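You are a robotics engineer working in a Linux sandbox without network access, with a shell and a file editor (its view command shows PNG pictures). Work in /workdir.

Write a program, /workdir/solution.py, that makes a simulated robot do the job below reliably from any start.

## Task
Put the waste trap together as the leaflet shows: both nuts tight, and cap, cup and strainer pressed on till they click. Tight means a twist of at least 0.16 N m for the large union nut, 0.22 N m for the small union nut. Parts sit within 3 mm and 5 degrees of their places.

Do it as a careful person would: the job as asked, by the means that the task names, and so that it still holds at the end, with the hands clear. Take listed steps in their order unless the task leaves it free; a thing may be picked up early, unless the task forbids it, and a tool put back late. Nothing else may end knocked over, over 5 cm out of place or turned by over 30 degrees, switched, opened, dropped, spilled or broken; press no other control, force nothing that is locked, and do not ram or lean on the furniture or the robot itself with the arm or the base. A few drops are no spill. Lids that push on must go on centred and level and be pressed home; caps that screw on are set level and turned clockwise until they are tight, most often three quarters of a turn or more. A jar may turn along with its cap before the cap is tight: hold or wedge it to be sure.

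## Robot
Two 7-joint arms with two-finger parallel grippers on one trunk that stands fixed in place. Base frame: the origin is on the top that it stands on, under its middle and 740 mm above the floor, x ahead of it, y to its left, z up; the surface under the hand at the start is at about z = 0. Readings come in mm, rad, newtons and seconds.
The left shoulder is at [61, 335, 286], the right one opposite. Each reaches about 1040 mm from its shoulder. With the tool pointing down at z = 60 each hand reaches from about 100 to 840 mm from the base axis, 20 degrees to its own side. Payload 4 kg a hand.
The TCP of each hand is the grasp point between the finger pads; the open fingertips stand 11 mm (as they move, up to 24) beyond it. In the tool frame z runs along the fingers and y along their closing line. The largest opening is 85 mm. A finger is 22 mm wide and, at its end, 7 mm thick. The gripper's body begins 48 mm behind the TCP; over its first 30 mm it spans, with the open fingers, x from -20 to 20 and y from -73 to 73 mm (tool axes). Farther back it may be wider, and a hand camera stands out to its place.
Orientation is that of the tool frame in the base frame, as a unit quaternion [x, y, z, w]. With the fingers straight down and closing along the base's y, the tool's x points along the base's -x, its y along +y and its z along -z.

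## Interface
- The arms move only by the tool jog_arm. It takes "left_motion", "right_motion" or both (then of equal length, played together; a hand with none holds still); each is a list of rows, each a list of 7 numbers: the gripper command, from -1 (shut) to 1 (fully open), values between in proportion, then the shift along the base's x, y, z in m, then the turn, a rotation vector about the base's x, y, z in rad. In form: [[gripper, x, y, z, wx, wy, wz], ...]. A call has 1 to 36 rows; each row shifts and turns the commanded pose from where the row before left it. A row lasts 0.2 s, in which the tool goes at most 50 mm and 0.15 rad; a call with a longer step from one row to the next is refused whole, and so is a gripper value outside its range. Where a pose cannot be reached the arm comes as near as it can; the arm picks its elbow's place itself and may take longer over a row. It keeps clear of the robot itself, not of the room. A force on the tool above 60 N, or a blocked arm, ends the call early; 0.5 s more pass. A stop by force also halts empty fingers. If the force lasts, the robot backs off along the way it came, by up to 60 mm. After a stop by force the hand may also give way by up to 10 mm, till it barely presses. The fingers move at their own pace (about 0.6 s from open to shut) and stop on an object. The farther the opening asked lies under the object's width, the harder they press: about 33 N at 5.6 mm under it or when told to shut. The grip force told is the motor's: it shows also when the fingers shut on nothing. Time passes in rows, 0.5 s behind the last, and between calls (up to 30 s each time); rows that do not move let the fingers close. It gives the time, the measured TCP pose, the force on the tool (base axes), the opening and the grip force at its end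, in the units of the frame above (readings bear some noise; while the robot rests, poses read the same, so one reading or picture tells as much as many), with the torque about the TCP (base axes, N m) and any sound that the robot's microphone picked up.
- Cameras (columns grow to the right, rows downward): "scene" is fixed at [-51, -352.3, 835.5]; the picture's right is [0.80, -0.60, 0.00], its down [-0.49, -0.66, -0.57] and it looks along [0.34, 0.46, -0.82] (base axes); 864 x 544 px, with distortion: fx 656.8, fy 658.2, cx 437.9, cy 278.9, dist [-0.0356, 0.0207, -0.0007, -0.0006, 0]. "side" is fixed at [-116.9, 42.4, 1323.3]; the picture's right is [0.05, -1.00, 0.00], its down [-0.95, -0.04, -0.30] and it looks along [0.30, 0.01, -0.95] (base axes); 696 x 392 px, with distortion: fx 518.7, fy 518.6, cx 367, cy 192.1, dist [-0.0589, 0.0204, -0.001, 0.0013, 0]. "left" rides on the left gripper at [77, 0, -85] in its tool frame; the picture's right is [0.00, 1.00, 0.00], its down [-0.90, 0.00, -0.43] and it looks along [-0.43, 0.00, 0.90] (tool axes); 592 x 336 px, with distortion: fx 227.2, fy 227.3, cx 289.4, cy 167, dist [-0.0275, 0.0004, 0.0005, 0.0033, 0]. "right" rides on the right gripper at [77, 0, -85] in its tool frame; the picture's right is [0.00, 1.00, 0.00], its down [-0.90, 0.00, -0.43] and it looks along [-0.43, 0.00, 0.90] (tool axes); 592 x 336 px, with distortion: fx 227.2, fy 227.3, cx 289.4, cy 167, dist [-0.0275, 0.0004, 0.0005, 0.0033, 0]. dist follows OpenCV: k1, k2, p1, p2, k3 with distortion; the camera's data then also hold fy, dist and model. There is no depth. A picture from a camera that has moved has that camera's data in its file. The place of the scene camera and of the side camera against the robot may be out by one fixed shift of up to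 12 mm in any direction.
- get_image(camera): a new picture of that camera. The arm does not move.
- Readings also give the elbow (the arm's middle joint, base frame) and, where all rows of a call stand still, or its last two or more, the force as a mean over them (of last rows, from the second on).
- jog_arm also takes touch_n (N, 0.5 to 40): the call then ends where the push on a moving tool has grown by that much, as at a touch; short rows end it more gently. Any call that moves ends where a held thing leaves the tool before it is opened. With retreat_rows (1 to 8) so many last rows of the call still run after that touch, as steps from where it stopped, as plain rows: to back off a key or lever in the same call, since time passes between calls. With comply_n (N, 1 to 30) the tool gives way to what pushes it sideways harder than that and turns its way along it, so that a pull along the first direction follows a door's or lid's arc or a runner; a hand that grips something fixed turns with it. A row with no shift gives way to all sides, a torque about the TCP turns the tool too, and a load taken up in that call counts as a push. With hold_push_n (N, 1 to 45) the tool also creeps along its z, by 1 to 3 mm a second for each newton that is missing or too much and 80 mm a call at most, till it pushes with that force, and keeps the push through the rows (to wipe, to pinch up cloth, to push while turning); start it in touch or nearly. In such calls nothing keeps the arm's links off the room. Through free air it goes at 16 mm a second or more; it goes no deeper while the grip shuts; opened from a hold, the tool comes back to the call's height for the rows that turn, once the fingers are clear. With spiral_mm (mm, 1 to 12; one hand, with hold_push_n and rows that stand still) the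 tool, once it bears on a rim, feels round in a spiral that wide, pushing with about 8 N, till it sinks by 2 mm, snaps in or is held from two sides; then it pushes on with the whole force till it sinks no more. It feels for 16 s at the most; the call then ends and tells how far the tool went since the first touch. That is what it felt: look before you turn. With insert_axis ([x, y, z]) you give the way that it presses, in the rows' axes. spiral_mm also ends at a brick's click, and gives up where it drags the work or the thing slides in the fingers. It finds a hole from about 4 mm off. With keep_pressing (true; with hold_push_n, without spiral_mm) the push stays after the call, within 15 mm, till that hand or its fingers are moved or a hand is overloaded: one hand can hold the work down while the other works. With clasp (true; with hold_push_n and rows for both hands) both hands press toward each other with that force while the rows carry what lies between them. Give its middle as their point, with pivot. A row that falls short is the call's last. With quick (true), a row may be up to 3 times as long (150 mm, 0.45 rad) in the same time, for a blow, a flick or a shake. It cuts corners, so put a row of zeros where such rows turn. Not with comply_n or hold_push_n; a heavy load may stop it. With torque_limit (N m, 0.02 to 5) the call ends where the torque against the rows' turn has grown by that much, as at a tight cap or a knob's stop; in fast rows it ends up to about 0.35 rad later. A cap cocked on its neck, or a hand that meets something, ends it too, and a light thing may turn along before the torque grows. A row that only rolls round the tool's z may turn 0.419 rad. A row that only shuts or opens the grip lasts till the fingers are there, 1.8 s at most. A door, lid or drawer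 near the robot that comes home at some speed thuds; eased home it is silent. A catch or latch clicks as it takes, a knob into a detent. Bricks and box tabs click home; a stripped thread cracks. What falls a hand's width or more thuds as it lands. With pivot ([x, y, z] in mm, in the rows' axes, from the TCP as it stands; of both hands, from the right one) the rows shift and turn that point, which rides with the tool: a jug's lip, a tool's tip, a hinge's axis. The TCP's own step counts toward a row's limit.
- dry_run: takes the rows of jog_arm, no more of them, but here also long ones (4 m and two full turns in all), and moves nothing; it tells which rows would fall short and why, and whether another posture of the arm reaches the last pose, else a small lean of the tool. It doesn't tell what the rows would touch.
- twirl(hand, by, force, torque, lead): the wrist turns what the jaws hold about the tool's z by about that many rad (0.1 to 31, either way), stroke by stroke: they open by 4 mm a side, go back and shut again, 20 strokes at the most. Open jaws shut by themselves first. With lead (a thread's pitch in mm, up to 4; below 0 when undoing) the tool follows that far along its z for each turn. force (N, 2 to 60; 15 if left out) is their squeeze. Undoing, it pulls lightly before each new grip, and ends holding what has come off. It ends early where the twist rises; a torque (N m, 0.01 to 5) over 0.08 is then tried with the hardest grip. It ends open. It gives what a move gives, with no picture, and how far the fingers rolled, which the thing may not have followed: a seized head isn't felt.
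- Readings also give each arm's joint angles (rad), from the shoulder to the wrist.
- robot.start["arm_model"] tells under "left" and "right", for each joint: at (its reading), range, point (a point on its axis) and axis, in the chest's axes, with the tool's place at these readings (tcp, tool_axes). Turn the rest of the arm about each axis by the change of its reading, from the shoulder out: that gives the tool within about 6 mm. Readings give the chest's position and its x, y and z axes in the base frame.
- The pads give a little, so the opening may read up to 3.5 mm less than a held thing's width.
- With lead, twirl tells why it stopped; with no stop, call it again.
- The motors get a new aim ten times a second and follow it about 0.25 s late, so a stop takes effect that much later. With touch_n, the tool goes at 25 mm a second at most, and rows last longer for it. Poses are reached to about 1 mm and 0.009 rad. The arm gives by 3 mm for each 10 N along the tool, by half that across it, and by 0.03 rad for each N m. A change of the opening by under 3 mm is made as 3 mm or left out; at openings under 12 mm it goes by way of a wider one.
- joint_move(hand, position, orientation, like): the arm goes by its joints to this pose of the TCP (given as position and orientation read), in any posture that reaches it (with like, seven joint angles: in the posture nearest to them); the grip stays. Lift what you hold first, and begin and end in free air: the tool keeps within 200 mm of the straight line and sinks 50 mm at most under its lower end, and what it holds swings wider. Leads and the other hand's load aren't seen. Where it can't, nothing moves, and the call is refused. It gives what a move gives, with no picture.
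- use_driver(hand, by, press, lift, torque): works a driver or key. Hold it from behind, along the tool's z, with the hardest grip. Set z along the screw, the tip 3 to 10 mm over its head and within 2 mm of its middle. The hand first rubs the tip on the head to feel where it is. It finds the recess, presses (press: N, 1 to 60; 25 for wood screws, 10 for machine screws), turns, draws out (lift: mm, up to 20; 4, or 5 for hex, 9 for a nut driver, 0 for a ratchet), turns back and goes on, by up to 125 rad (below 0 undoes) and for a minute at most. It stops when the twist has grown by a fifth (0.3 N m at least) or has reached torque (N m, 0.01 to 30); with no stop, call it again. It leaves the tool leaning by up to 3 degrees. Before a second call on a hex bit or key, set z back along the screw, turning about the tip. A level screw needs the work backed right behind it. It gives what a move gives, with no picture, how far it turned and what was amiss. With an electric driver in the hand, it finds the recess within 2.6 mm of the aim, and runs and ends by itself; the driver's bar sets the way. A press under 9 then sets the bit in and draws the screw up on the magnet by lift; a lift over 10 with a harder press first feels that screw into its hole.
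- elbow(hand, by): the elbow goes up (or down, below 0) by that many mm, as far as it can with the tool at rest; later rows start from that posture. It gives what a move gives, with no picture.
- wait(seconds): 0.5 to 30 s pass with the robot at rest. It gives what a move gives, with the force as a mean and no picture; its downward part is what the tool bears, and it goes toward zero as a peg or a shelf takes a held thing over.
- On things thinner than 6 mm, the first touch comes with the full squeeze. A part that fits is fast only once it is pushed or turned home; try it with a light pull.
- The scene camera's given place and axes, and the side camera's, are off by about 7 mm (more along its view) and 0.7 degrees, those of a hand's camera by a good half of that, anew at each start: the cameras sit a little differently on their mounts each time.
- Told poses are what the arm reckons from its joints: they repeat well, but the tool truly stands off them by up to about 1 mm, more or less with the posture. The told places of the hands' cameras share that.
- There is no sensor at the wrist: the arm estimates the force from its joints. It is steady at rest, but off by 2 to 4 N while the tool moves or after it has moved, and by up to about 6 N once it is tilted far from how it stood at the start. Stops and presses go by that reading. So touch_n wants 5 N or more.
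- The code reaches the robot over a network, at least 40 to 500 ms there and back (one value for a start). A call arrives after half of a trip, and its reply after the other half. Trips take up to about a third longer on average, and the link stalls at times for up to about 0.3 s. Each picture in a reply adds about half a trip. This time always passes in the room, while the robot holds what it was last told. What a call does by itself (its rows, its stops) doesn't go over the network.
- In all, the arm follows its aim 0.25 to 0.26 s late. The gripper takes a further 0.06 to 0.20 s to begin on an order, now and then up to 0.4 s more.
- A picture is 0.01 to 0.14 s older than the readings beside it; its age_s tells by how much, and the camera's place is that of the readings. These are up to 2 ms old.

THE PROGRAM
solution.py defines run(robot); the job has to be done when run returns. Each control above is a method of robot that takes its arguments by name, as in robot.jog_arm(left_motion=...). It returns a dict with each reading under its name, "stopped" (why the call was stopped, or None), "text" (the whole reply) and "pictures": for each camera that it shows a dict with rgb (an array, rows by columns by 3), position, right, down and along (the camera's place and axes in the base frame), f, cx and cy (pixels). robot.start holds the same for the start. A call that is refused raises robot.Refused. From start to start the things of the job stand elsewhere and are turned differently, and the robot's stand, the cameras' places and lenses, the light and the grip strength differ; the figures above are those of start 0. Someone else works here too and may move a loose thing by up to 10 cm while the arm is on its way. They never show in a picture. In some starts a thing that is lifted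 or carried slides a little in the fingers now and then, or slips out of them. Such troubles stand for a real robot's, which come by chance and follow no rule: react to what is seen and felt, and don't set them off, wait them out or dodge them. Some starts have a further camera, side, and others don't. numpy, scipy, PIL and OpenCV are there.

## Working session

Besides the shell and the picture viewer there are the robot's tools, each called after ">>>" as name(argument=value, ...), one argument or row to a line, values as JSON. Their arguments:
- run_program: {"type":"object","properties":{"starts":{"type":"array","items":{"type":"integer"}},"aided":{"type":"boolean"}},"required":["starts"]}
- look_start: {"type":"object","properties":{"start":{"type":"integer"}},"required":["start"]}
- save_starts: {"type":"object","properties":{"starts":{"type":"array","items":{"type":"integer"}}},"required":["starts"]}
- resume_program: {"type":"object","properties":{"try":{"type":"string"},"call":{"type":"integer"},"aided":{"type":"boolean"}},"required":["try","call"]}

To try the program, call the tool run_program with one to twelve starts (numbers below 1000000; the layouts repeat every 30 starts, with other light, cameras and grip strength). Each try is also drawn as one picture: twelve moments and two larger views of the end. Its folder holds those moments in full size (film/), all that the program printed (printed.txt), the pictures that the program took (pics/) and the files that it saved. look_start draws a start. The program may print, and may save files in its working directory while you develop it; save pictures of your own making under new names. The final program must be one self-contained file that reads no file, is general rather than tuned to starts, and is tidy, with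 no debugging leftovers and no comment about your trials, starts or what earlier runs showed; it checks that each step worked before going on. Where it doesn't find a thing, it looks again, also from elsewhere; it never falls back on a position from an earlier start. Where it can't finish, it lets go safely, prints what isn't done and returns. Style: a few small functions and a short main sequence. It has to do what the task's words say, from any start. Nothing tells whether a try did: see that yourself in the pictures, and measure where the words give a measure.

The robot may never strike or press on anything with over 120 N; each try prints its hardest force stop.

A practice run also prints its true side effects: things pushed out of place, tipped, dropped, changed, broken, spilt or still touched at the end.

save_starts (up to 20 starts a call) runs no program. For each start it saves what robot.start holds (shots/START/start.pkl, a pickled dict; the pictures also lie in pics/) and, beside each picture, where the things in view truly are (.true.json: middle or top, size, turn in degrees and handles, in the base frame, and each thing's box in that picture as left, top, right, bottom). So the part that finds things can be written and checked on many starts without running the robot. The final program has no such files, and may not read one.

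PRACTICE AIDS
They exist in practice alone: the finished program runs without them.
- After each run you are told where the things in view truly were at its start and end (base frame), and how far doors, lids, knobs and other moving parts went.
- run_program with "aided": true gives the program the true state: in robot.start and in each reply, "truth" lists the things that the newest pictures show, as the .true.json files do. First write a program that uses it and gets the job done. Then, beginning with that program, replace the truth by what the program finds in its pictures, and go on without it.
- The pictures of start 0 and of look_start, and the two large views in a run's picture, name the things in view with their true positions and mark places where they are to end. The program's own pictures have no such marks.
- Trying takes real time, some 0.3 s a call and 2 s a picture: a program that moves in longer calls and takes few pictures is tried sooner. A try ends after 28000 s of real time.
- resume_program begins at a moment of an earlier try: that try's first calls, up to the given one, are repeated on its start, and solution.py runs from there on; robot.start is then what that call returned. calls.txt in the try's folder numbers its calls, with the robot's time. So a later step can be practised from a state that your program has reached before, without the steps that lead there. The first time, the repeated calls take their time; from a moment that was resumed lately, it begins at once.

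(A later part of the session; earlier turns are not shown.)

```bash
cd /workdir; ./lgp 040_start33 red 110
```

```text
 210.4 > install red [call 91]
 210.4 > advance red [call 91]
 210.4 < offset (306.16, -105.00, 0.00)
 210.4 < engaged False
 210.4 > pick_up red [call 91]
 210.4 < plan_grasp G(left [ 348.4 -125.3 37.2] slant 45 open 21 [-0.6 1. 1.52 -0.93 1.05 2.42])
 216.7 . r [ 309.7 -539.8 340. ] f [ 0.3 0.7 -0.1] w 85.2 0.1 
 222.9 . l [ 402.6 -111.3 82.6] f [-0.4 1.6 1.2] w 85.2 0.0 
 222.9 view 35 ([350.0, -141.0, 13.0], 0) T[268.8, 112.1, 0. ] -176.0
 227.3 . l [ 381. -159. 82.7] f [ 0.5 1.6 -0.4] w 85.2 0.1 
 227.3 view 36 ([350.0, -141.0, 13.0], 0) T[268.8, 112.1, 0. ] -176.0
 227.3 > confirm red [call 96]
 227.3 refine v[35, 36] solids 1 <[ 350.9 -139.9 14.1] t1.6> d[0.6 1.1 1.6] rot[ 1.6 -0.3 -0. ] q 0.71 
 227.3 refine v[35, 36] solids 1 <[ 350.9 -139.9 14.1] t1.3> d[-0.2 -0.2 0.2] rot[-2.6 3.2 0.1] q 0.71 
 227.3 refine v[35, 36] solids 1 <[ 350.9 -139.9 14.1] t1.6> d[-0.2 -0.1 0.1] rot[-2.3 3.3 0.1] q 0.72 
 227.3 refine v[35, 36] solids 1 <[ 350.9 -139.9 14. ] t2.0> d[-0.3 -0.1 0.1] rot[-1.9 3. 0.1] q 0.71 
 227.3 < agreement 0.70
 227.3 < plan_grasp G(left [ 341.3 -152.4 37.2] slant 45 open 21 [-1.44 0.95 1.7 1.22 0.84 -2.46])
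 233.1 . l [ 302.2 -152. 76.2] f [ 2.3 0.5 -0.2] w 20.8 0.1 
 233.1 view 37 ([350.0, -141.0, 13.0], 0) T[268.8, 112.1, 0. ] -176.0
 233.1 > confirm red [call 98]
 233.1 refine v[35, 36, 37] solids 1 <[ 350.8 -139.8 13.6] t2.4> d[-0.1 0. 1.1] rot[ 2.1 -1.2 -0. ] q 0.60 
 233.1 < agreement 0.65
 236.3 . l [ 340.7 -152.1 38. ] f [ 3.1 -0.5 -0.4] w 20.8 0.1 
 237.5 . l [ 340.6 -152.3 38. ] f [ 3.1 -0.5 -0.7] w 4.4 31.0 
 238.7 . l [ 340.6 -152.5 62.7] f [ 1.2 0.7 -2. ] w 4.4 31.4 
 238.7 > put_on red [call 101]
 238.7 > set_down red [call 101]
 238.7 < plan_parking ([ 320.3 -162.5 37.2], [ 0.7 0. 0.7 -0. -1. 0. 0.7 -0. -0.7])
 240.0 . l [ 320.5 -162.5 67.5] f [ 2.7 -0.3 -0.8] w 4.4 31.6 
 242.5 . l [ 319.7 -162.3 37.1] f [3. 0.7 0.7] w 4.4 30.7 ["row 10: TOUCH; the commanded pose now lies on the row's line, as far along as the tool go"]
 243.7 . l [ 319.8 -162.3 37.1] f [ 3.3 0.7 -0.2] w 14.0 0.2 
 244.7 . l [ 299.1 -162.7 58.9] f [ 3.1 0.5 -1.7] w 14.0 0.1 
 244.7 < put_on False
 244.7 > advance red [call 105]
 244.7 < offset (302.14, -105.00, 0.01)
 244.7 < engaged False
 244.7 > pick_up red [call 105]
 244.7 < plan_grasp G(left [ 322.3 -163.9 37.2] slant 45 open 21 [-1.49 1. 1.52 1.01 1. -2.39])
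 248.5 . l [ 299.6 -201.7 81.7] f [-0.1 0.9 0.2] w 84.8 0.0 
 248.5 view 38 ([329.0, -149.0, 13.0], 0) T[268.8, 112.1, 0. ] -176.0
 252.7 . l [ 347.8 -179.9 82.3] f [ 0.7 1. -1.1] w 84.8 0.0 
 252.7 view 39 ([329.0, -149.0, 13.0], 0) T[268.8, 112.1, 0. ] -176.0
 252.7 > confirm red [call 109]
 252.7 refine v[38, 39] solids 1 <[ 329.7 -148.4 14.1] t1.9> d[-0.3 1.6 1.6] rot[-0.2 2.4 -0. ] q 0.61 
 252.7 refine v[38, 39] solids 1 <[ 329.6 -148.6 14.2] t4.0> d[-0.2 -0.2 -0.3] rot[-0.9 1. 0. ] q 0.59 
 252.7 refine v[38, 39] solids 1 <[ 329.6 -148.6 14.2] t175.7> d[-0.2 -0.2 -0.1] rot[-2.1 2.3 0.1] q 0.59 
 252.7 refine v[38, 39] solids 1 <[ 329.7 -148.5 14.2] t3.0> d[-0.2 -0. -0.1] rot[-0.3 0.6 0. ] q 0.59 
 252.7 < agreement 0.64
 252.7 < plan_grasp G(left [ 327.7 -132.8 37.2] slant 45 open 21 [-0.64 0.99 1.57 -0.97 1.01 2.44])
 256.8 . l [ 355.5 -105.6 76.8] f [-0.2 0.5 1.9] w 21.2 0.1 
 256.8 view 40 ([329.0, -149.0, 13.0], 0) T[268.8, 112.1, 0. ] -176.0
 256.8 > confirm red [call 111]
 256.8 refine v[38, 39, 40] solids 1 <[ 329.8 -148.7 14. ] t4.0> d[ 0.1 -0.2 1.5] rot[-3.5 2. -0. ] q 0.51 
 256.8 < agreement 0.68
 260.1 . l [ 327.4 -133. 36.6] f [0.1 0.7 1.9] w 21.2 0.1 
 261.3 . l [ 327.5 -132.9 36.7] f [0.2 0.8 2.1] w 4.4 31.5 
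 262.5 . l [ 327.5 -133.3 62.3] f [0.3 0. 0.5] w 4.4 31.3 
 262.5 > put_on red [call 114]
 262.5 > set_down red [call 114]
 262.5 < plan_parking ([ 328. -109.3 37.2], [-0.5 -0.7 -0.5 -0.5 0.7 -0.5 0.7 0. -0.7])
 263.7 . l [ 328.1 -109.1 66.9] f [-0.2 0.9 1.5] w 4.4 31.2 
 266.4 . l [ 328.1 -109.1 36.4] f [-1.1 0.7 2.9] w 4.4 31.7 ["row 10: TOUCH; the commanded pose now lies on the row's line, as far along as the tool go"]
 267.4 . l [ 328.1 -109.1 36.4] f [-1.1 0.5 2.2] w 14.0 0.1 
 268.4 . l [343.7 -94.3 57.3] f [-1. 1.4 0.5] w 14.0 0.1 
 268.4 < put_on False
 268.4 > advance red [call 118]
 268.4 < offset (281.32, -105.00, 0.00)
 268.4 < engaged False
 268.4 > pick_up red [call 118]
 268.4 < plan_grasp G(left [ 326.8 -109.5 37.2] slant 45 open 21 [-0.6 0.95 1.69 -1.04 0.95 2.51])
 271.3 . l [ 390.1 -124.9 82.8] f [-1.2 2.2 -1.2] w 85.2 0.0 
 271.3 view 41 ([332.0, -124.0, 13.0], 0) T[268.8, 112.1, 0. ] -176.0
 275.5 . l [ 347.4 -155. 82.9] f [ 0.3 1.5 -1.1] w 85.2 0.0 
 275.5 view 42 ([332.0, -124.0, 13.0], 0) T[268.8, 112.1, 0. ] -176.0
 275.5 > confirm red [call 122]
 275.5 refine v[41, 42] solids 1 <[ 332.9 -123.1 13.9] t1.1> d[2.9 1.9 1.4] rot[ 0.9 -0.6 -0. ] q 0.70 
 275.5 refine v[41, 42] solids 1 <[ 332.9 -123.1 13.9] t1.6> d[-0. -0.1 0. ] rot[-1.6 0.5 -0. ] q 0.69 
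 275.5 refine v[41, 42] solids 1 <[ 332.9 -123.1 13.9] t1.6> d[-0.1 -0.1 0.1] rot[-2.1 1.7 -0. ] q 0.69 
 275.5 refine v[41, 42] solids 1 <[ 332.9 -123.1 13.9] t1.4> d[ 0. -0.1 0.1] rot[-1.8 0.8 -0. ] q 0.70 
 275.5 < agreement 0.64
 275.5 < plan_grasp G(left [ 330.9 -107.4 37.2] slant 45 open 21 [-0.59 0.97 1.61 -0.96 1.01 2.48])
 280.1 . l [358.2 -80.2 75.6] f [-0.7 -0.4 3. ] w 20.4 0.1 
 280.1 view 43 ([332.0, -124.0, 13.0], 0) T[268.8, 112.1, 0. ] -176.0
 280.1 > confirm red [call 124]
 280.1 refine v[41, 42, 43] solids 1 <[ 333. -123. 13.5] t1.0> d[0.1 0.1 1. ] rot[ 0.6 -0.8 -0. ] q 0.58 
 280.1 < agreement 0.78
 283.2 . l [ 329.9 -107.7 37.4] f [0.2 1.6 2.2] w 20.4 0.1 
 284.4 . l [ 330.1 -107.7 37.8] f [0. 1.2 2.8] w 4.0 31.2 
 285.6 . l [ 330.5 -108. 62.6] f [-1.4 1.2 1.1] w 4.0 30.2 
 285.6 > put_on red [call 127]
 285.6 > set_down red [call 127]
 285.6 < plan_parking ([ 328. -109.3 37.2], [-0.5 -0.7 -0.5 -0.5 0.7 -0.5 0.7 0. -0.7])
 286.8 . l [ 327.9 -109.1 66.6] f [-0.2 1.5 1.7] w 4.0 30.7 
 289.4 . l [ 327.4 -108.8 37.5] f [-0.2 0.4 3.1] w 4.0 31.0 ["row 10: TOUCH; the commanded pose now lies on the row's line, as far along as the tool go"]
 290.9 . l [ 328.5 -109. 37.4] f [-0.5 0.2 2.4] w 14.0 0.1 
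 291.9 . l [343.2 -93.9 58.5] f [-0.6 1.3 1.2] w 14.0 0.0 
 291.9 < put_on False
 291.9 > advance red [call 131]
 291.9 < offset (281.32, -105.00, 0.00)
 291.9 < engaged False
 291.9 > pick_up red [call 131]
 291.9 < plan_grasp G(left [ 328.2 -109.3 37.2] slant 45 open 21 [-0.6 0.97 1.61 -0.95 1.02 2.48])
 294.9 . l [ 389.9 -125.6 82.9] f [-0.8 0.7 -0.8] w 85.2 0.0 
 294.9 view 44 ([331.0, -124.0, 13.0], 0) T[268.8, 112.1, 0. ] -176.0
 299.1 . l [ 348.3 -154.7 82.7] f [ 0.6 0.4 -0.4] w 85.2 0.1 
 299.1 view 45 ([331.0, -124.0, 13.0], 0) T[268.8, 112.1, 0. ] -176.0
 299.1 > confirm red [call 135]
 299.1 refine v[44, 45] solids 1 <[ 332.4 -123.4 14.4] t1.6> d[2.4 1.6 1.9] rot[ 1.3 -1. -0. ] q 0.69 
 299.1 refine v[44, 45] solids 1 <[ 332.4 -123.4 14.5] t2.1> d[-0. -0.1 0.2] rot[-0.5 2. 0. ] q 0.69 
```

```bash
cd /workdir; ./lgp 040_start38 blue 90
```

```text
 259.9 > install blue [call 121]
 259.9 > advance blue [call 121]
 259.9 < offset (174.56, -105.00, 0.00)
 259.9 < engaged False
 259.9 > pick_up blue [call 121]
 259.9 < plan_grasp G(left [377.8 225.7 36.7] slant 0 open 24 [-0.33 0.57 2.22 -0. 0.36 -0.59])
 264.0 . l [403.3 293.3 82.1] f [ 1.1 -0.3 1.6] w 85.3 0.1 
 264.0 view 42 ([373.0, 243.0, 13.0], 0) T[344.8, 70.5, 0. ] 173.0
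 268.2 . l [408.8 241.1 83. ] f [0.5 1.5 0.3] w 85.3 0.0 
 268.2 view 43 ([373.0, 243.0, 13.0], 0) T[344.8, 70.5, 0. ] 173.0
 268.2 > confirm blue [call 125]
 268.2 refine v[42, 43] solids 1 <[373.6 241.5 13.1] t0.7> d[-0. -0. 0.6] rot[ 0.3 0.6 -0. ] q 0.61 
 268.2 refine v[42, 43] solids 1 <[373.6 241.5 13.1] t0.7> d[ 0.1 -0. 0.5] rot[ 0.9 1. -0. ] q 0.62 
 268.2 refine v[42, 43] solids 1 <[373.6 241.5 13.1] t179.2> d[-0. -0. 0.3] rot[-0.7 0.9 0. ] q 0.62 
 268.2 refine v[42, 43] solids 1 <[373.6 241.5 13.1] t0.7> d[-0.1 -0. 0.3] rot[0.4 1.7 0. ] q 0.62 
 268.2 < agreement 0.66
 268.2 < plan_grasp G(left [381.8 227.3 36.7] slant 0 open 24 [-0.32 0.57 2.21 0. 0.36 -0.85])
 270.9 . l [382. 227.9 91.6] f [1.7 0.8 2.2] w 24.3 0.2 
 270.9 view 44 ([373.0, 243.0, 13.0], 0) T[344.8, 70.5, 0. ] 173.0
 270.9 > confirm blue [call 127]
 270.9 refine v[42, 43, 44] solids 1 <[373.6 241.5 13. ] t0.5> d[0.1 0. 0.5] rot[0.4 0.4 0. ] q 0.62 
 270.9 < agreement 0.65
 273.9 . l [381.6 226.9 36. ] f [ 1.6 -0.4 1.6] w 24.3 0.2 
 275.1 . l [381.7 226.8 36.3] f [ 2.5 -0.7 1.8] w 8.1 33.0 
 276.3 . l [381.9 226.5 61.5] f [-0.4 1.6 0.6] w 8.1 32.5 
 276.3 > put_on blue [call 130]
 279.3 . l [345.5 52.6 223.5] f [1.9 0.6 1.8] w 8.1 32.3 
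 279.3 > line_up blue [call 131]
 279.3 view 45 ([345.0, 70.0, 202.0], 5) T[344.8, 70.5, 0. ] 173.0
 279.3 refine v[45] solids 1 <[344.9 68.5 199.5] t10.4> d[-0.6 -0.5 0.2] rot[ 1.8 10.2 -0.1] q 0.42 
 279.3 refine v[45] solids 1 <[343.8 68.7 199.6] t2.0> d[-1.7 -0.3 0.3] rot[ 2. -0.6 0. ] q 0.49 
 279.3 > track_trap [call 132]
 279.3 refine v[45] solids 10 <[345.4 69.4 0. ] t0.0> d[-0.4 0.2 0. ] rot[0. 0. 0.5] q 0.55 
 280.4 . l [347.4 54.8 223.8] f [0.8 0.1 0. ] w 8.1 32.8 
 280.4 > hook_on blue [call 133]
 281.1 . l [347.9 54.6 214.4] f [1.5 1.6 0.5] w 8.1 32.4 
 283.1 . l [347.7 67.8 214.5] f [-0.5 -0.1 0.5] w 8.1 32.4 
 284.5 . l [346.2 68.5 207.1] f [ 0. -0.1 -0.5] w 8.1 33.1 
 285.7 . l [348.1 64.1 207.2] f [-1.1 1.6 0.3] w 8.1 32.8 
 287.5 . l [347.3 54.8 201.7] f [0.5 1.2 2.5] w 8.1 32.8 
 289.0 . l [347.6 54.9 198.9] f [-0.2 -0.1 1.7] w 8.1 32.8 ["row 4: TOUCH"]
 290.0 . l [347.6 54.9 198.8] f [0. 0.1 1.1] w 18.1 0.0 
 291.0 . l [347.6 57. 229. ] f [ 2. -0.8 -1.8] w 18.1 0.1 
 291.0 < put_on True
 291.0 > press blue [call 141]
 292.2 . l [345.4 69. 229.9] f [ 2.4 -1.6 0.1] w 34.8 0.1 
 294.4 . l [345.7 69.4 201.3] f [0.7 0. 1.8] w 34.8 0.8 ["row 8: TOUCH"]
 297.0 . l [346.2 69.7 200.4] f [0.9 3.1 7.8] w 35.6 1.9 
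 298.0 . l [344.9 68.9 226.7] f [ 1.9 0.7 -1.4] w 34.8 0.1 
 298.0 ! press the left arm fell short of its goal
 298.0 ! advance the left arm fell short of its goal
 298.0 > recover blue [call 145]
 298.8 . l [344.9 69.1 226.5] f [ 2.1 0.6 -1.5] w 34.8 0.0 
 299.8 . l [344.6 69.2 256.7] f [1.6 1. 0.8] w 34.8 0.1 
 299.8 > survey [-31.8 -24.5 23.5] [call 147]
 305.4 . l [276. 35.5 256.7] f [ 0.5 0.8 -1. ] w 85.3 0.0 
 305.4 view 46 ([347.0, 70.0, 172.0], 23) T[344.8, 70.5, 0. ] 173.0
 308.3 . l [294.5 313.7 256.8] f [ 1. -1.4 -0.1] w 85.3 0.0 
 308.3 view 47 ([347.0, 70.0, 172.0], 23) T[344.8, 70.5, 0. ] 173.0
 311.1 . l [318.8 31.6 256.1] f [0.1 0.4 0.7] w 85.3 0.0 
 311.1 view 48 ([347.0, 70.0, 172.0], 23) T[344.8, 70.5, 0. ] 173.0
 314.3 . l [391.6 89.3 256.1] f [ 0.7 -0.1 1.3] w 85.3 0.1 
 314.3 view 49 ([347.0, 70.0, 172.0], 23) T[344.8, 70.5, 0. ] 173.0
 316.5 . l [376.1 259.9 257.2] f [ 1.8 -0.3 1.8] w 85.3 0.0 
 316.5 view 50 ([347.0, 70.0, 172.0], 23) T[344.8, 70.5, 0. ] 173.0
 319.4 . l [318.1 278. 256.4] f [ 1.9 -0.2 0.8] w 85.3 0.0 
 319.4 view 51 ([347.0, 70.0, 172.0], 23) T[344.8, 70.5, 0. ] 173.0
 324.6 . l [310.2 540.5 340.1] f [ 0.7 -0.4 2.6] w 85.3 0.2 
 329.2 . r [276.2 -34.7 257. ] f [ 1.4 -0.5 0.3] w 85.3 0.1 
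 329.2 view 52 ([347.0, 70.0, 172.0], 23) T[344.8, 70.5, 0. ] 173.0
 332.0 . r [ 295.3 -314.1 255.9] f [ 0.6 1.9 -0.4] w 85.3 0.0 
 332.0 view 53 ([347.0, 70.0, 172.0], 23) T[344.8, 70.5, 0. ] 173.0
 335.1 . r [317.6 -31.7 256.6] f [-0.6 -1. -1.8] w 85.3 0.1 
 335.1 view 54 ([347.0, 70.0, 172.0], 23) T[344.8, 70.5, 0. ] 173.0
 338.4 . r [393.2 -89.3 256.8] f [-0.6 1.8 -0.3] w 85.3 0.1 
 338.4 view 55 ([347.0, 70.0, 172.0], 23) T[344.8, 70.5, 0. ] 173.0
 340.6 . r [ 375.1 -259.2 256. ] f [ 1.2 2.3 -0.6] w 85.3 0.0 
 340.6 view 56 ([347.0, 70.0, 172.0], 23) T[344.8, 70.5, 0. ] 173.0
 343.5 . r [ 319.2 -278.7 256.8] f [0.5 1.1 0.1] w 85.3 0.1 
 343.5 view 57 ([347.0, 70.0, 172.0], 23) T[344.8, 70.5, 0. ] 173.0
 343.5 > track_trap [call 172]
 343.5 refine v[54, 55, 56, 57] solids 10 <[345.6 69. 0. ] t0.0> d[ 0.2 -0.4 0. ] rot[ 0. 0. -0.8] q 0.48 
 343.5 refine v[54, 55, 56, 57] solids 4 <[348.8 86.2 0. ] t0.0> d[ 0.1 -1.7 0. ] rot[0. 0. 1.3] q 0.55 
 343.5 refine v[54, 55, 56, 57] solids 2 <[517.2 57.2 0. ] t0.0> d[0.7 0.9 0. ] rot[0. 0. 0.6] q 0.60 
 343.5 < find_parts {lnut:<[264.8 243.9 21.5] t0.0>, strainer:<[ 412.5 -202.6 23. ] t21.7>, gasket:<[303.5 319.9 18.5] t0.0>, snut:<[ 366.7 -114.9 21.5] t0.0>, cap:<[ 240
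 343.5 > advance blue [call 172]
 343.5 ! advance it is nowhere to be seen
 343.5 > recover blue [call 172]
 360.6 . r [ 319.3 -278.6 256.7] f [0.4 1.2 0.1] w 85.3 0.1 
 361.6 . r [ 318.9 -279. 287.1] f [ 0.9 1.3 -0.6] w 85.3 0.0 
```

```bash
cd /workdir; ./lgp 040_start47 red 130 150 | grep -v "refine v.*solids [5-9]"
```

```text
 213.2 > install red [call 84]
 213.2 > advance red [call 84]
 213.2 < offset (261.03, -113.00, 0.00)
 213.2 < engaged False
 213.2 > pick_up red [call 84]
 213.2 < plan_grasp G(left [ 410. -357.6 29.2] slant 45 open 21 [-0.87 1.17 1.09 -1.11 0.7 1.79])
 219.2 . r [ 310.5 -540.3 339.8] f [ 0.4 -2.1 0.7] w 85.2 0.1 
 227.2 . l [ 436.5 -380.1 102.9] f [-1.5 -3.5 1.9] w 85.2 0.0 
 228.2 . l [ 436.7 -379.8 94.5] f [ 0.5 -1.2 1.2] w 85.2 0.0 
 228.2 view 34 ([420.0, -370.0, 5.0], 0) T[339.2, -22. , 0. ] -89.0
 236.6 . l [ 435.8 -341.3 94.3] f [-0.7 -3. 0.7] w 85.2 0.2 
 237.9 . l [ 435.3 -341.1 66.1] f [ 1.4 -4.2 1.8] w 85.2 0.0 
 237.9 view 35 ([420.0, -370.0, 5.0], 0) T[339.2, -22. , 0. ] -89.0
 237.9 > confirm red [call 91]
 237.9 refine v[34, 35] solids 1 <[ 419.3 -369. 3.6] t2.1> d[-0.2 1.2 -0.9] rot[ 0.6 -2. 0. ] q 0.59 
 237.9 refine v[34, 35] solids 1 <[ 419.4 -369. 3.6] t2.2> d[ 0.1 0.1 -0.1] rot[ 0.7 -0.6 0. ] q 0.59 
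 237.9 refine v[34, 35] solids 1 <[ 419.4 -369. 3.6] t2.2> d[-0.1 0.1 0.1] rot[-1.2 1.9 -0. ] q 0.60 
 237.9 refine v[34, 35] solids 1 <[ 419.3 -369. 3.6] t2.1> d[ 0.1 0.2 -0. ] rot[ 1.3 -0.2 0. ] q 0.59 
 237.9 < agreement 0.64
 237.9 < plan_grasp G(left [ 409.8 -356.5 29.2] slant 45 open 21 [-0.87 1.17 1.09 -1.12 0.7 1.8 ])
 244.5 . l [ 420.3 -318.3 68.6] f [-1.1 -3.3 4.8] w 21.6 0.0 
 244.5 view 36 ([420.0, -370.0, 5.0], 0) T[339.2, -22. , 0. ] -89.0
 244.5 > confirm red [call 93]
 244.5 refine v[34, 35, 36] solids 1 <[ 419.3 -368.7 3.6] t2.0> d[-0. 0.3 -0.9] rot[ 1.2 -1.6 0. ] q 0.60 
 244.5 < agreement 0.72
 248.2 . l [ 409.1 -357.1 28.3] f [ 0.1 -0.1 3.2] w 21.6 0.1 
 249.5 . l [ 409.3 -357. 28.8] f [0.9 0.3 3.6] w 4.5 34.1 
 250.9 . l [ 409. -356.9 53.2] f [ 0.4 -2.5 3.3] w 4.5 33.3 
 250.9 > put_on red [call 96]
 254.3 . l [ 335. -106.8 224.7] f [ 0.9 -2. 4. ] w 4.5 32.6 
 254.3 > line_up red [call 97]
 254.3 view 37 ([342.0, -121.0, 201.0], 2) T[339.2, -22. , 0. ] -89.0
 254.3 refine v[37] solids 1 <[ 340. -121.9 200.8] t2.3> d[-0.9 -0.4 0.8] rot[ 2. -1.6 0.4] q 0.34 
 254.3 refine v[37] solids 1 <[ 341.2 -119.3 198. ] t0.7> d[ 0.3 2.2 -2. ] rot[-0.1 0.4 -0.3] q 0.58 
 254.3 > track_trap [call 98]
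 255.8 . l [ 330. -106.9 226. ] f [ 1.4 -1.1 4.1] w 4.5 33.3 
 255.8 view 38 ([337.0, -120.0, 202.0], 2) T[339.2, -22. , 0. ] -89.0
 255.8 refine v[38] solids 1 <[ 335.9 -119. 199.3] t0.8> d[-0.4 0.4 -0.1] rot[ 0.8 0.2 -0.5] q 0.59 
 255.8 refine v[38] solids 1 <[ 336. -119. 199.2] t0.5> d[-0.4 0.4 -0.1] rot[ 0.6 -0. -0.2] q 0.59 
 255.8 > track_trap [call 100]
 257.3 . l [ 328.4 -107.7 225.7] f [ 0.9 -1.3 3.3] w 4.5 33.7 
 257.3 > hook_on red [call 101]
 258.2 . l [ 328.5 -107.6 209.3] f [ 0.9 -3.8 2.7] w 4.5 33.6 
 260.6 . l [ 341.5 -114.2 206.3] f [-0.1 -1.4 3. ] w 4.5 33.3 
 262.2 . l [ 340.9 -115.6 199.7] f [ 0.2 -0.6 3.9] w 4.5 33.6 
 263.5 . l [ 337.4 -112.4 199.2] f [ 1.7 -1.1 4.1] w 4.5 32.6 
 265.5 . l [ 329.7 -107.9 195.2] f [ 3.2 -2.6 6.1] w 4.5 32.9 
 267.0 . l [ 327.4 -108.5 190. ] f [ 3.7 -0.7 7.1] w 4.5 33.3 
 268.2 . l [ 326.7 -108.2 189.1] f [ 1. -0.5 4.5] w 14.7 0.1 
 269.4 . l [338.2 -89.5 209.8] f [ 0.9 -1.9 3.3] w 14.7 0.1 
 269.4 < put_on True
 269.4 > press red [call 109]
 272.4 . l [ 334.4 -121.1 214.9] f [ 1.5 -3.6 1.5] w 24.0 0.0 
 273.4 . l [ 334.7 -119.8 214.8] f [ 1.2 -3.9 2.2] w 24.0 0.1 
 275.6 . l [ 335. -120. 190.1] f [-0.3 -5. 3.4] w 24.0 0.2 ["row 7: TOUCH"]
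 278.3 . l [ 334.7 -120.9 188.7] f [-0.2 -3. 7.9] w 24.3 1.1 
 279.5 . l [ 333.9 -118. 211.2] f [ 0.4 -2.5 2.3] w 24.0 0.0 
 280.5 . l [ 334.6 -121. 215.2] f [-0.4 -3.9 3. ] w 24.0 0.0 
 280.5 < press True
 280.5 > inspect red [call 115]
 283.5 . l [334.8 -59.2 177.1] f [-0.4 -2.9 3.7] w 85.2 0.0 
 283.5 view 39 ([341.0, -124.0, 162.0], 38) T[339.2, -22. , 0. ] -89.0
 287.7 . l [ 369.6 -119.8 177.1] f [ 1. -3. 2.] w 85.2 0.1 
 287.7 view 40 ([341.0, -124.0, 162.0], 38) T[339.2, -22. , 0. ] -89.0
 294.1 . l [ 299.2 -120.5 177.9] f [ 0.2 -2.2 2.8] w 85.2 0.1 
 294.1 view 41 ([341.0, -124.0, 162.0], 38) T[339.2, -22. , 0. ] -89.0
 294.1 > track_trap [call 121]
 294.1 refine v[39, 40, 41] solids 1 <[ 342.9 -120.1 109.4] t3.8> d[ 2.4 0.2 -8.1] rot[-2.5 -2.8 0. ] q 0.40 
 294.1 refine v[39, 40, 41] solids 1 <[ 340.5 -122.3 162.2] t37.8> d[ 0. 0.3 -0.3] rot[ 0.8 -0.7 -0.5] q 0.54 
 294.1 refine v[39, 40, 41] solids 1 <[ 340.5 -122.3 162.2] t37.7> d[ 0.1 0.2 -0.3] rot[ 0.8 -0.2 -0.1] q 0.54 
 294.1 refine v[39, 40, 41] solids 1 <[ 340.5 -122.3 162.2] t37.7> d[ 0.1 0.4 -0.3] rot[ 0.8 -0.3 -0.2] q 0.54 
 294.1 < offset (2.01, 44.65, 0.66)
 294.1 < seated False
 294.1 > advance red [call 121]
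 294.1 < offset (2.01, 44.65, 0.66)
 294.1 < engaged True
 294.1 > press red [call 121]
 297.6 . l [ 341.7 -120.2 214.4] f [ 1. -3.9 1.1] w 24.3 0.0 
 298.5 . l [ 340.1 -120.7 213.8] f [ 2.2 -5.9 2.1] w 24.3 0.0 
 301.2 . l [ 341.5 -121.4 181.2] f [-0.6 -3.8 3.7] w 24.9 1.6 ["row 9: TOUCH"]
 303.9 . l [ 341.6 -121.8 180.7] f [ 0.2 -3. 9.6] w 24.9 1.5 
 305.1 . l [ 339.4 -118.8 209.2] f [-0.6 -2.3 2.4] w 24.3 0.1 
 306.1 . l [ 340.5 -120.5 214.3] f [-0.1 -3.4 0.9] w 24.3 0.0 
 306.1 < press True
 306.1 > inspect red [call 127]
 309.1 . l [340.5 -60.3 177.8] f [ 0.9 -1.4 2.3] w 84.9 0.0 
 309.1 view 42 ([342.0, -124.0, 162.0], 40) T[339.2, -22. , 0. ] -89.0
 313.4 . l [ 375.6 -120.6 177.4] f [-0.2 -3.3 2.4] w 84.9 0.0 
 313.4 view 43 ([342.0, -124.0, 162.0], 40) T[339.2, -22. , 0. ] -89.0
 319.9 . l [ 305.9 -120.2 177.5] f [-0.1 -1.5 2. ] w 84.9 0.1 
 319.9 view 44 ([342.0, -124.0, 162.0], 40) T[339.2, -22. , 0. ] -89.0
 319.9 > track_trap [call 133]
 319.9 refine v[42, 43, 44] solids 1 <[ 339.8 -119.4 111.5] t3.3> d[-0.6 0.9 -6. ] rot[-3.1 -0.9 0.1] q 0.42 
 319.9 refine v[42, 43, 44] solids 1 <[ 341.4 -122.4 162.3] t43.2> d[ 0.1 0.2 -0.4] rot[2.2 2.9 1.1] q 0.50 
 319.9 refine v[42, 43, 44] solids 1 <[ 341.4 -122.4 162.3] t136.8> d[ 0.1 0.1 -0.3] rot[1.1 2.4 1.2] q 0.48 
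 319.9 refine v[42, 43, 44] solids 1 <[ 341.4 -122.4 162.3] t43.1> d[ 0.4 0.2 -1.8] rot[4.2 3.5 0.5] q 0.50 
 319.9 < offset (2.42, 44.82, 0.75)
 319.9 < seated False
 319.9 > advance red [call 133]
 319.9 < offset (2.42, 44.82, 0.75)
 319.9 < engaged True
 319.9 > press red [call 133]
 323.1 . l [ 340.2 -119.7 214.6] f [ 0.1 -3.9 2.4] w 24.3 0.0 
 325.8 . l [ 341.2 -120.9 181.1] f [ 1.9 -4.4 1.4] w 24.9 1.4 ["row 10: TOUCH; the commanded pose now lies on the row's line, as far along as the tool
 328.6 . l [ 341.2 -121.9 180.2] f [ 2.9 -5.5 7.9] w 24.9 1.6 
 329.8 . l [ 339.9 -118.2 208.9] f [-1.3 -2.2 0.5] w 24.3 0.0 
 330.7 . l [ 340.2 -120.6 215. ] f [-1.2 -2.8 1.3] w 24.3 0.1 
 330.7 < press True
 330.7 > inspect red [call 138]
 333.7 . l [340. -59.5 176.9] f [ 0.3 -3.7 2.4] w 85.2 0.0 
 333.7 view 45 ([343.0, -125.0, 162.0], 42) T[339.2, -22. , 0. ] -89.0
 338.0 . l [ 375.5 -121.1 177.1] f [-1.2 -3.1 1.8] w 85.2 0.1 
 338.0 view 46 ([343.0, -125.0, 162.0], 42) T[339.2, -22. , 0. ] -89.0
 344.4 . l [ 304.8 -119.6 177.5] f [-1.7 -4. 3.2] w 85.2 0.0 
 344.4 view 47 ([343.0, -125.0, 162.0], 42) T[339.2, -22. , 0. ] -89.0
 344.4 > track_trap [call 144]
 344.4 refine v[45, 46, 47] solids 1 <[ 341.7 -121. 110.3] t1.2> d[ 1.2 -0.8 -7.2] rot[-0.2 1.1 0. ] q 0.43 
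 344.4 refine v[45, 46, 47] solids 1 <[ 341.5 -122.7 162.5] t138.5> d[-0. 0.2 -0.6] rot[-0.4 -1.3 -0.8] q 0.52 
 344.4 refine v[45, 46, 47] solids 1 <[ 341.5 -122.9 163.1] t42.1> d[0. 0.2 0. ] rot[ 0.4 0.1 -0.1] q 0.47 
 344.4 refine v[45, 46, 47] solids 1 <[ 341.5 -122.8 162.6] t138.4> d[ 0.4 0.5 -0.4] rot[ 1.8 -2.4 -2.6] q 0.51 
 344.4 < offset (2.65, 45.00, 0.72)
 344.4 < seated False
 344.4 > advance red [call 144]
 344.4 < offset (2.65, 45.00, 0.72)
 344.4 < engaged True
```

```bash
cd /workdir; ./lgp 040_start32 red 62 150 | sed -n 18,62p; echo; ./lgp 040_start48 gasket 45 150
```

```text
 250.2 < plan_grasp G(left [ 231.2 -162.9 37.2] slant 45 open 21 [-1.67 0.96 1.66 1.04 0.95 -2.49])
 255.6 . l [ 192. -162.5 76.7] f [-0.6 1.3 -0.9] w 21.2 0.0 
 255.6 view 36 ([241.0, -152.0, 13.0], 0) T[286.3, 69.7, 0. ] -15.0
 255.6 > confirm red [call 96]
 255.6 refine v[34, 35, 36] solids 1 <[ 240.7 -150.4 12.9] t1.7> d[-0.1 0.1 0.4] rot[ 1.7 -0.3 -0. ] q 0.68 
 255.6 < agreement 0.72
 259.6 . l [ 232.3 -162.8 36.9] f [-1.2 2.5 -0.8] w 21.2 0.1 
 261.0 . l [ 231.9 -162.8 37.1] f [-1.1 3. -1.1] w 4.3 37.9 
 262.5 . l [ 231.6 -162.6 62.4] f [-0.1 2.3 -3.7] w 4.3 38.7 
 262.5 > put_on red [call 99]
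 266.1 . l [380.7 28.5 223.9] f [-0.5 1.7 -1.2] w 4.3 38.4 
 266.1 > line_up red [call 100]
 266.1 view 37 ([382.0, 44.0, 200.0], 2) T[286.3, 69.7, 0. ] -15.0
 266.1 refine v[37] solids 1 <[382.8 45.2 199.8] t0.4> d[0.2 1. 0.7] rot[ 0.4 -0.6 0.1] q 0.39 
 266.1 refine v[37] solids 1 <[382. 45.4 199.4] t0.8> d[-0.6 1.2 0.2] rot[ 0.7 -0.8 0.2] q 0.51 
 266.1 > track_trap [call 101]
 266.1 refine v[37] solids 9 <[285. 71.6 0. ] t0.0> d[-1.4 1.2 0. ] rot[ 0. 0. -0.3] q 0.64 
 267.8 . l [380.6 28. 224. ] f [-0.3 1.7 -1.1] w 4.3 38.3 
 267.8 > hook_on red [call 102]
 268.9 . l [380.4 27.6 206.4] f [-0.9 2.8 -1. ] w 4.3 38.0 
 271.4 . l [372.6 40. 205.5] f [ 1.2 0.7 -2.1] w 4.3 38.5 
 273.1 . l [373.1 40. 198. ] f [-0.3 2.2 0.1] w 4.3 38.7 
 274.5 . l [375.3 37.4 198.4] f [-2.4 3.3 0.2] w 4.3 38.2 
 276.6 . l [379.4 28.5 194. ] f [-0.6 2.1 0.8] w 4.3 38.4 
 278.6 . l [380.4 27.8 190.9] f [0.7 1.9 0.1] w 4.3 38.0 ["row 4: TOUCH"]
 279.9 . l [380.2 27.7 191.7] f [-0.4 -0.7 3.4] w 14.0 0.1 
 281.1 . l [361.4 18.4 211.7] f [ 0.9 3.2 -3.8] w 14.0 0.0 
 281.1 < put_on True
 281.1 > press red [call 110]
 284.5 . l [381.1 45. 217.9] f [ 2.4 -0.1 0.5] w 24.1 0.1 
 288.4 . l [381.2 45. 146.4] f [0.2 0.8 2.7] w 24.1 0.0 
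 291.2 . l [381.7 44.6 146.1] f [-1.3 1. 8.6] w 24.1 1.0 
 292.9 . l [380.6 45.6 214.6] f [ 0.5 0.7 -3.2] w 24.1 0.1 
 292.9 ! press the left arm fell short of its goal
 292.9 ! advance the left arm fell short of its goal
 292.9 > recover red [call 114]
 294.0 . l [380.5 45.5 214. ] f [ 0.1 1. -2.8] w 24.1 0.0 
 295.3 . l [380.5 45.2 244.4] f [ 1. 2.5 -3.2] w 24.1 0.0 
 295.3 > survey [-12.1 24.9 44.6] [call 116]
 302.6 . l [294.7 85.1 276.8] f [ 1.8 2. -0.5] w 85.3 0.1 
 302.6 view 38 ([383.0, 44.0, 118.0], 0) T[286.3, 69.7, 0. ] -15.0
 306.0 . l [315.4 362.6 278.1] f [ 0.1 0.3 -0.8] w 85.3 0.1 
 306.0 view 39 ([383.0, 44.0, 118.0], 0) T[286.3, 69.7, 0. ] -15.0
 309.8 . l [337.7 80.9 277.1] f [ 2.7 3.3 -0.2] w 85.3 0.0 
 309.8 view 40 ([383.0, 44.0, 118.0], 0) T[286.3, 69.7, 0. ] -15.0

 657.7 > install gasket [call 266]
 657.7 > advance gasket [call 266]
 657.7 < offset (193.59, -184.00, 0.00)
 657.7 > pick_up gasket [call 266]
 657.7 < plan_grasp G(right [298.3 339.6 42.7] slant 0 open 25 [1.23 1.29 0.43 0. 1.42 1.49])
 663.3 . l [309.7 540.3 340.3] f [-0.4 -1.5 -0.3] w 85.1 0.0 
 670.8 . r [305.8 303. 88.7] f [-1.4 1.8 -1.5] w 84.7 0.0 
 670.8 view 81 ([305.0, 365.0, 19.0], 0) T[344.8, 175. , 0. ] -91.0
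 675.1 . r [274.1 345.5 88.6] f [ 1. 0.5 -2. ] w 84.7 0.1 
 675.1 view 82 ([305.0, 365.0, 19.0], 0) T[344.8, 175. , 0. ] -91.0
 675.1 > confirm gasket [call 271]
 675.1 refine v[81, 82] solids 1 <[304.4 364.1 19.2] t0.3> d[-0.3 1. 0.7] rot[ 0. -0.3 0. ] q 0.48 
 675.1 refine v[81, 82] solids 1 <[304.4 364.1 19.2] t0.4> d[0.2 0.1 0. ] rot[-1.3 0.4 -0. ] q 0.48 
 675.1 refine v[81, 82] solids 1 <[304.4 364.1 19.2] t0.4> d[0.2 0.1 0.6] rot[1.1 1.3 0. ] q 0.48 
 675.1 refine v[81, 82] solids 1 <[304.4 364.1 19.2] t0.4> d[ 0.2 0.1 -0.2] rot[-1.4 -0. -0. ] q 0.48 
 675.1 < agreement 0.43
 675.1 < plan_grasp G(right [298.1 340.6 42.7] slant 0 open 25 [1.23 1.3 0.42 0. 1.42 1.49])
 682.9 . r [297. 340.8 97.3] f [-0.1 0.4 -1.7] w 25.2 0.0 
 682.9 view 83 ([305.0, 365.0, 19.0], 0) T[344.8, 175. , 0. ] -91.0
 682.9 > confirm gasket [call 273]
 682.9 refine v[81, 82, 83] solids 1 <[304.4 364.1 19.3] t0.7> d[0. 0.1 0.8] rot[ 0.7 -0. -0. ] q 0.47 
 682.9 < agreement 0.50
 684.1 . r [299.9 340.6 98.5] f [ 0.8 -1.9 -1.8] w 25.2 0.0 
 685.2 . r [296.7 340.6 96.6] f [ 0.5 1.4 -2.2] w 25.2 0.1 
 686.1 . r [297.8 340.8 98. ] f [ 0. -0.3 -1.8] w 25.2 0.0 
 689.2 . r [297.9 340.4 42.9] f [-0.4 -0.8 -0.9] w 25.2 0.0 
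 690.4 . r [297.8 340.7 43.8] f [1.9 2. 0.3] w 0.0 33.3 
 690.4 ! pick_up the fingers did not close on it
 690.4 ! advance the fingers did not close on it
 690.4 > recover gasket [call 278]
 691.5 . r [298. 340.6 42.6] f [0.2 0.9 0.3] w 10.0 0.1 
 692.5 . r [297.8 340.3 72.7] f [-0.3 -1.2 -1.3] w 10.0 0.1 
 692.5 > search [304.4 364.1 18.5] [call 280]
 696.2 . r [274. 312.5 190.3] f [ 0.9 0.9 -1.3] w 85.1 0.2 
 696.2 view 84 ([305.0, 364.0, 19.0], 0) T[344.8, 175. , 0. ] -91.0
 700.9 . r [345.1 293.5 168.8] f [-2.4 0.7 -1.4] w 85.1 0.1 
 700.9 view 85 ([305.0, 364.0, 19.0], 0) T[344.8, 175. , 0. ] -91.0
 706.5 . r [304.7 304.1 190. ] f [-0.6 0.1 -1.1] w 85.1 0.0 
 706.5 view 86 ([305.0, 364.0, 19.0], 0) T[344.8, 175. , 0. ] -91.0
 711.9 . r [247.7 267.1 152.5] f [ 2.7 0.2 -1.5] w 85.1 0.1 
 711.9 view 87 ([305.0, 364.0, 19.0], 0) T[344.8, 175. , 0. ] -91.0
 720.0 . r [313.3 328.6 190.2] f [ 0.3 -1.5 -1.5] w 85.1 0.1 
 721.9 . r [318.8 338. 198.5] f [-0.5 0.2 -2.6] w 85.1 0.1 
 721.9 view 88 ([305.0, 364.0, 19.0], 0) T[344.8, 175. , 0. ] -91.0
 724.0 . r [304.2 264.4 204.5] f [-0.1 1.3 -3.8] w 85.1 0.1 
```

```bash
cd /workdir; ./lgp 040_start60 cap 200 170 | grep -v " \. [lr] " | head -80
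```

```text
 607.8 > install cap [call 200]
 607.8 > advance cap [call 200]
 607.8 < offset (273.51, -143.00, 0.00)
 607.8 < engaged False
 607.8 > pick_up cap [call 200]
 607.8 < plan_grasp G(left [ 250.9 -171.6 38.2] slant 0 open 42 [-1.21 0.84 1.49 -0. 0.81 1.67])
 619.6 view 64 ([251.0, -172.0, 17.0], 0) T[280.9, 1.3, 0. ] 95.0
 621.5 view 65 ([251.0, -172.0, 17.0], 0) T[280.9, 1.3, 0. ] 95.0
 621.5 > confirm cap [call 205]
 621.5 refine v[64, 65] solids 1 <[ 250.9 -171.6 17. ] t0.0> d[0. 0. 0.] rot[0. 0. 0.] q 0.00 
 621.5 refine v[64, 65] solids 1 <[ 261.1 -161.3 21.4] t97.6> d[0. 0. 0.] rot[0. 0. 0.] q 0.00 
 621.5 refine v[64, 65] solids 1 <[ 261.1 -161.3 21.4] t82.4> d[0. 0. 0.] rot[0. 0. 0.] q 0.00 
 621.5 refine v[64, 65] solids 1 <[ 251.2 -182.7 18.5] t8.1> d[0. 0. 0.] rot[0. 0. 0.] q 0.00 
 621.5 refine v[64, 65] solids 1 <[ 251.2 -182.7 18.5] t171.9> d[0. 0. 0.] rot[0. 0. 0.] q 0.00 
 621.5 refine v[64, 65] solids 1 <[ 246.9 -185.2 21. ] t97.0> d[0. 0. 0.] rot[0. 0. 0.] q 0.00 
 621.5 refine v[64, 65] solids 1 <[ 246.9 -185.2 21. ] t83.0> d[0. 0. 0.] rot[0. 0. 0.] q 0.00 
 621.5 < agreement 0
 621.5 ! confirm it is no longer where it was seen
 621.5 ! pick_up it is no longer where it was seen
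 621.5 ! advance it is no longer where it was seen
 621.5 > recover cap [call 205]
 624.7 > search [ 250.9 -171.6 17. ] [call 207]
 625.8 view 66 ([251.0, -172.0, 17.0], 0) T[280.9, 1.3, 0. ] 95.0
 627.6 view 67 ([251.0, -172.0, 17.0], 0) T[280.9, 1.3, 0. ] 95.0
 629.4 view 68 ([251.0, -172.0, 17.0], 0) T[280.9, 1.3, 0. ] 95.0
 631.4 view 69 ([251.0, -172.0, 17.0], 0) T[280.9, 1.3, 0. ] 95.0
 633.3 view 70 ([251.0, -172.0, 17.0], 0) T[280.9, 1.3, 0. ] 95.0
 635.3 view 71 ([251.0, -172.0, 17.0], 0) T[280.9, 1.3, 0. ] 95.0
 635.3 > track_trap [call 219]
 635.3 refine v[68, 69, 70, 71] solids 13 <[281.5 1.7 0. ] t0.0> d[1. 0.2 0. ] rot[0. 0. 0.1] q 0.47 
 635.3 < find_parts {cap:<[366.3 -80.2 12.7] t11.5>}
 635.3 > advance cap [call 219]
 635.3 < offset (204.10, -147.26, 0.20)
 635.3 < engaged False
 635.3 > pick_up cap [call 219]
 635.3 ! plan_grasp the fingers find no room round it
 635.3 ! pick_up the fingers find no room round it
 635.3 ! advance the fingers find no room round it
 635.3 > recover cap [call 219]
 661.3 > search [366.3 -80.2 12.7] [call 221]
 662.5 view 72 ([251.0, -172.0, 17.0], 0) T[280.9, 1.3, 0. ] 95.0
 664.5 view 73 ([251.0, -172.0, 17.0], 0) T[280.9, 1.3, 0. ] 95.0
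 666.2 view 74 ([251.0, -172.0, 17.0], 0) T[280.9, 1.3, 0. ] 95.0
 673.8 view 75 ([251.0, -172.0, 17.0], 0) T[280.9, 1.3, 0. ] 95.0
 677.3 view 76 ([251.0, -172.0, 17.0], 0) T[280.9, 1.3, 0. ] 95.0
 679.3 view 77 ([251.0, -172.0, 17.0], 0) T[280.9, 1.3, 0. ] 95.0
 679.3 > track_trap [call 233]
 679.3 refine v[74, 75, 76, 77] solids 13 <[280.8 2.2 0. ] t0.0> d[-0.7 0.5 0. ] rot[ 0. 0. -0.2] q 0.39 
 679.3 < find_parts {cap:<[ 249.2 -171.2 17. ] t0.0>, strainer:<[ 316.6 -174.1 27. ] t0.0>}
 679.3 > advance cap [call 233]
 679.3 < offset (274.14, -143.00, 0.00)
 679.3 < engaged False
 679.3 > pick_up cap [call 233]
 679.3 < plan_grasp G(left [ 249.2 -171.2 38.2] slant 0 open 42 [-1.21 0.84 1.5 -0. 0.8 -1.47])
 686.9 view 78 ([251.0, -172.0, 17.0], 0) T[280.9, 1.3, 0. ] 95.0
 688.6 view 79 ([251.0, -172.0, 17.0], 0) T[280.9, 1.3, 0. ] 95.0
 688.6 > confirm cap [call 237]
 688.6 refine v[78, 79] solids 1 <[ 249.3 -171.4 15.9] t2.9> d[ 0.1 -0.2 -1.1] rot[ 2.9 -0.1 -0. ] q 0.73 
 688.6 refine v[78, 79] solids 1 <[ 247.4 -174.2 13.1] t4.1> d[0.1 0.1 0.2] rot[2.9 1.9 0.1] q 0.70 
 688.6 refine v[78, 79] solids 1 <[ 247.4 -174.1 13.4] t175.9> d[0.1 0.2 0.5] rot[1.6 3.9 0.1] q 0.50 
 688.6 refine v[78, 79] solids 1 <[ 254.9 -163.9 21.2] t45.8> d[0.6 0.6 0.4] rot[-0.9 0.3 0.2] q 0.68 
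 688.6 refine v[78, 79] solids 1 <[ 253.4 -164.2 23.6] t123.8> d[-0.9 0.4 2.9] rot[-6.9 9.5 -2.2] q 0.31 
 688.6 refine v[78, 79] solids 1 <[ 252.9 -166. 19.6] t81.4> d[-0.3 0.3 -0.5] rot[ 4.3 -3.1 -2.1] q 0.48 
 688.6 refine v[78, 79] solids 1 <[ 252.2 -167.2 19.5] t105.6> d[-0.9 -0.9 -0.6] rot[-1.9 0.1 -3.7] q 0.59 
 688.6 < agreement 0.72
 688.6 < plan_grasp G(left [ 249.3 -171.4 38.2] slant 0 open 42 [-1.21 0.84 1.49 -0. 0.8 -1.47])
 692.0 view 80 ([251.0, -172.0, 17.0], 0) T[280.9, 1.3, 0. ] 95.0
 692.0 > confirm cap [call 239]
 692.0 refine v[78, 79, 80] solids 1 <[ 249.1 -171.6 15.8] t2.9> d[-0.2 -0.2 -1.2] rot[ 2.9 -0.3 -0. ] q 0.74 
 692.0 < agreement 0
 692.0 ! confirm it is no longer where it was seen
 692.0 ! pick_up it is no longer where it was seen
 692.0 ! advance it is no longer where it was seen
 692.0 > recover cap [call 239]
 695.2 > search [ 249.1 -171.6 15.8] [call 241]
 696.9 view 81 ([251.0, -172.0, 17.0], 0) T[280.9, 1.3, 0. ] 95.0
 698.7 view 82 ([251.0, -172.0, 17.0], 0) T[280.9, 1.3, 0. ] 95.0
 700.5 view 83 ([251.0, -172.0, 17.0], 0) T[280.9, 1.3, 0. ] 95.0
 703.6 view 84 ([251.0, -172.0, 17.0], 0) T[280.9, 1.3, 0. ] 95.0
 705.4 view 85 ([251.0, -172.0, 17.0], 0) T[280.9, 1.3, 0. ] 95.0
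```

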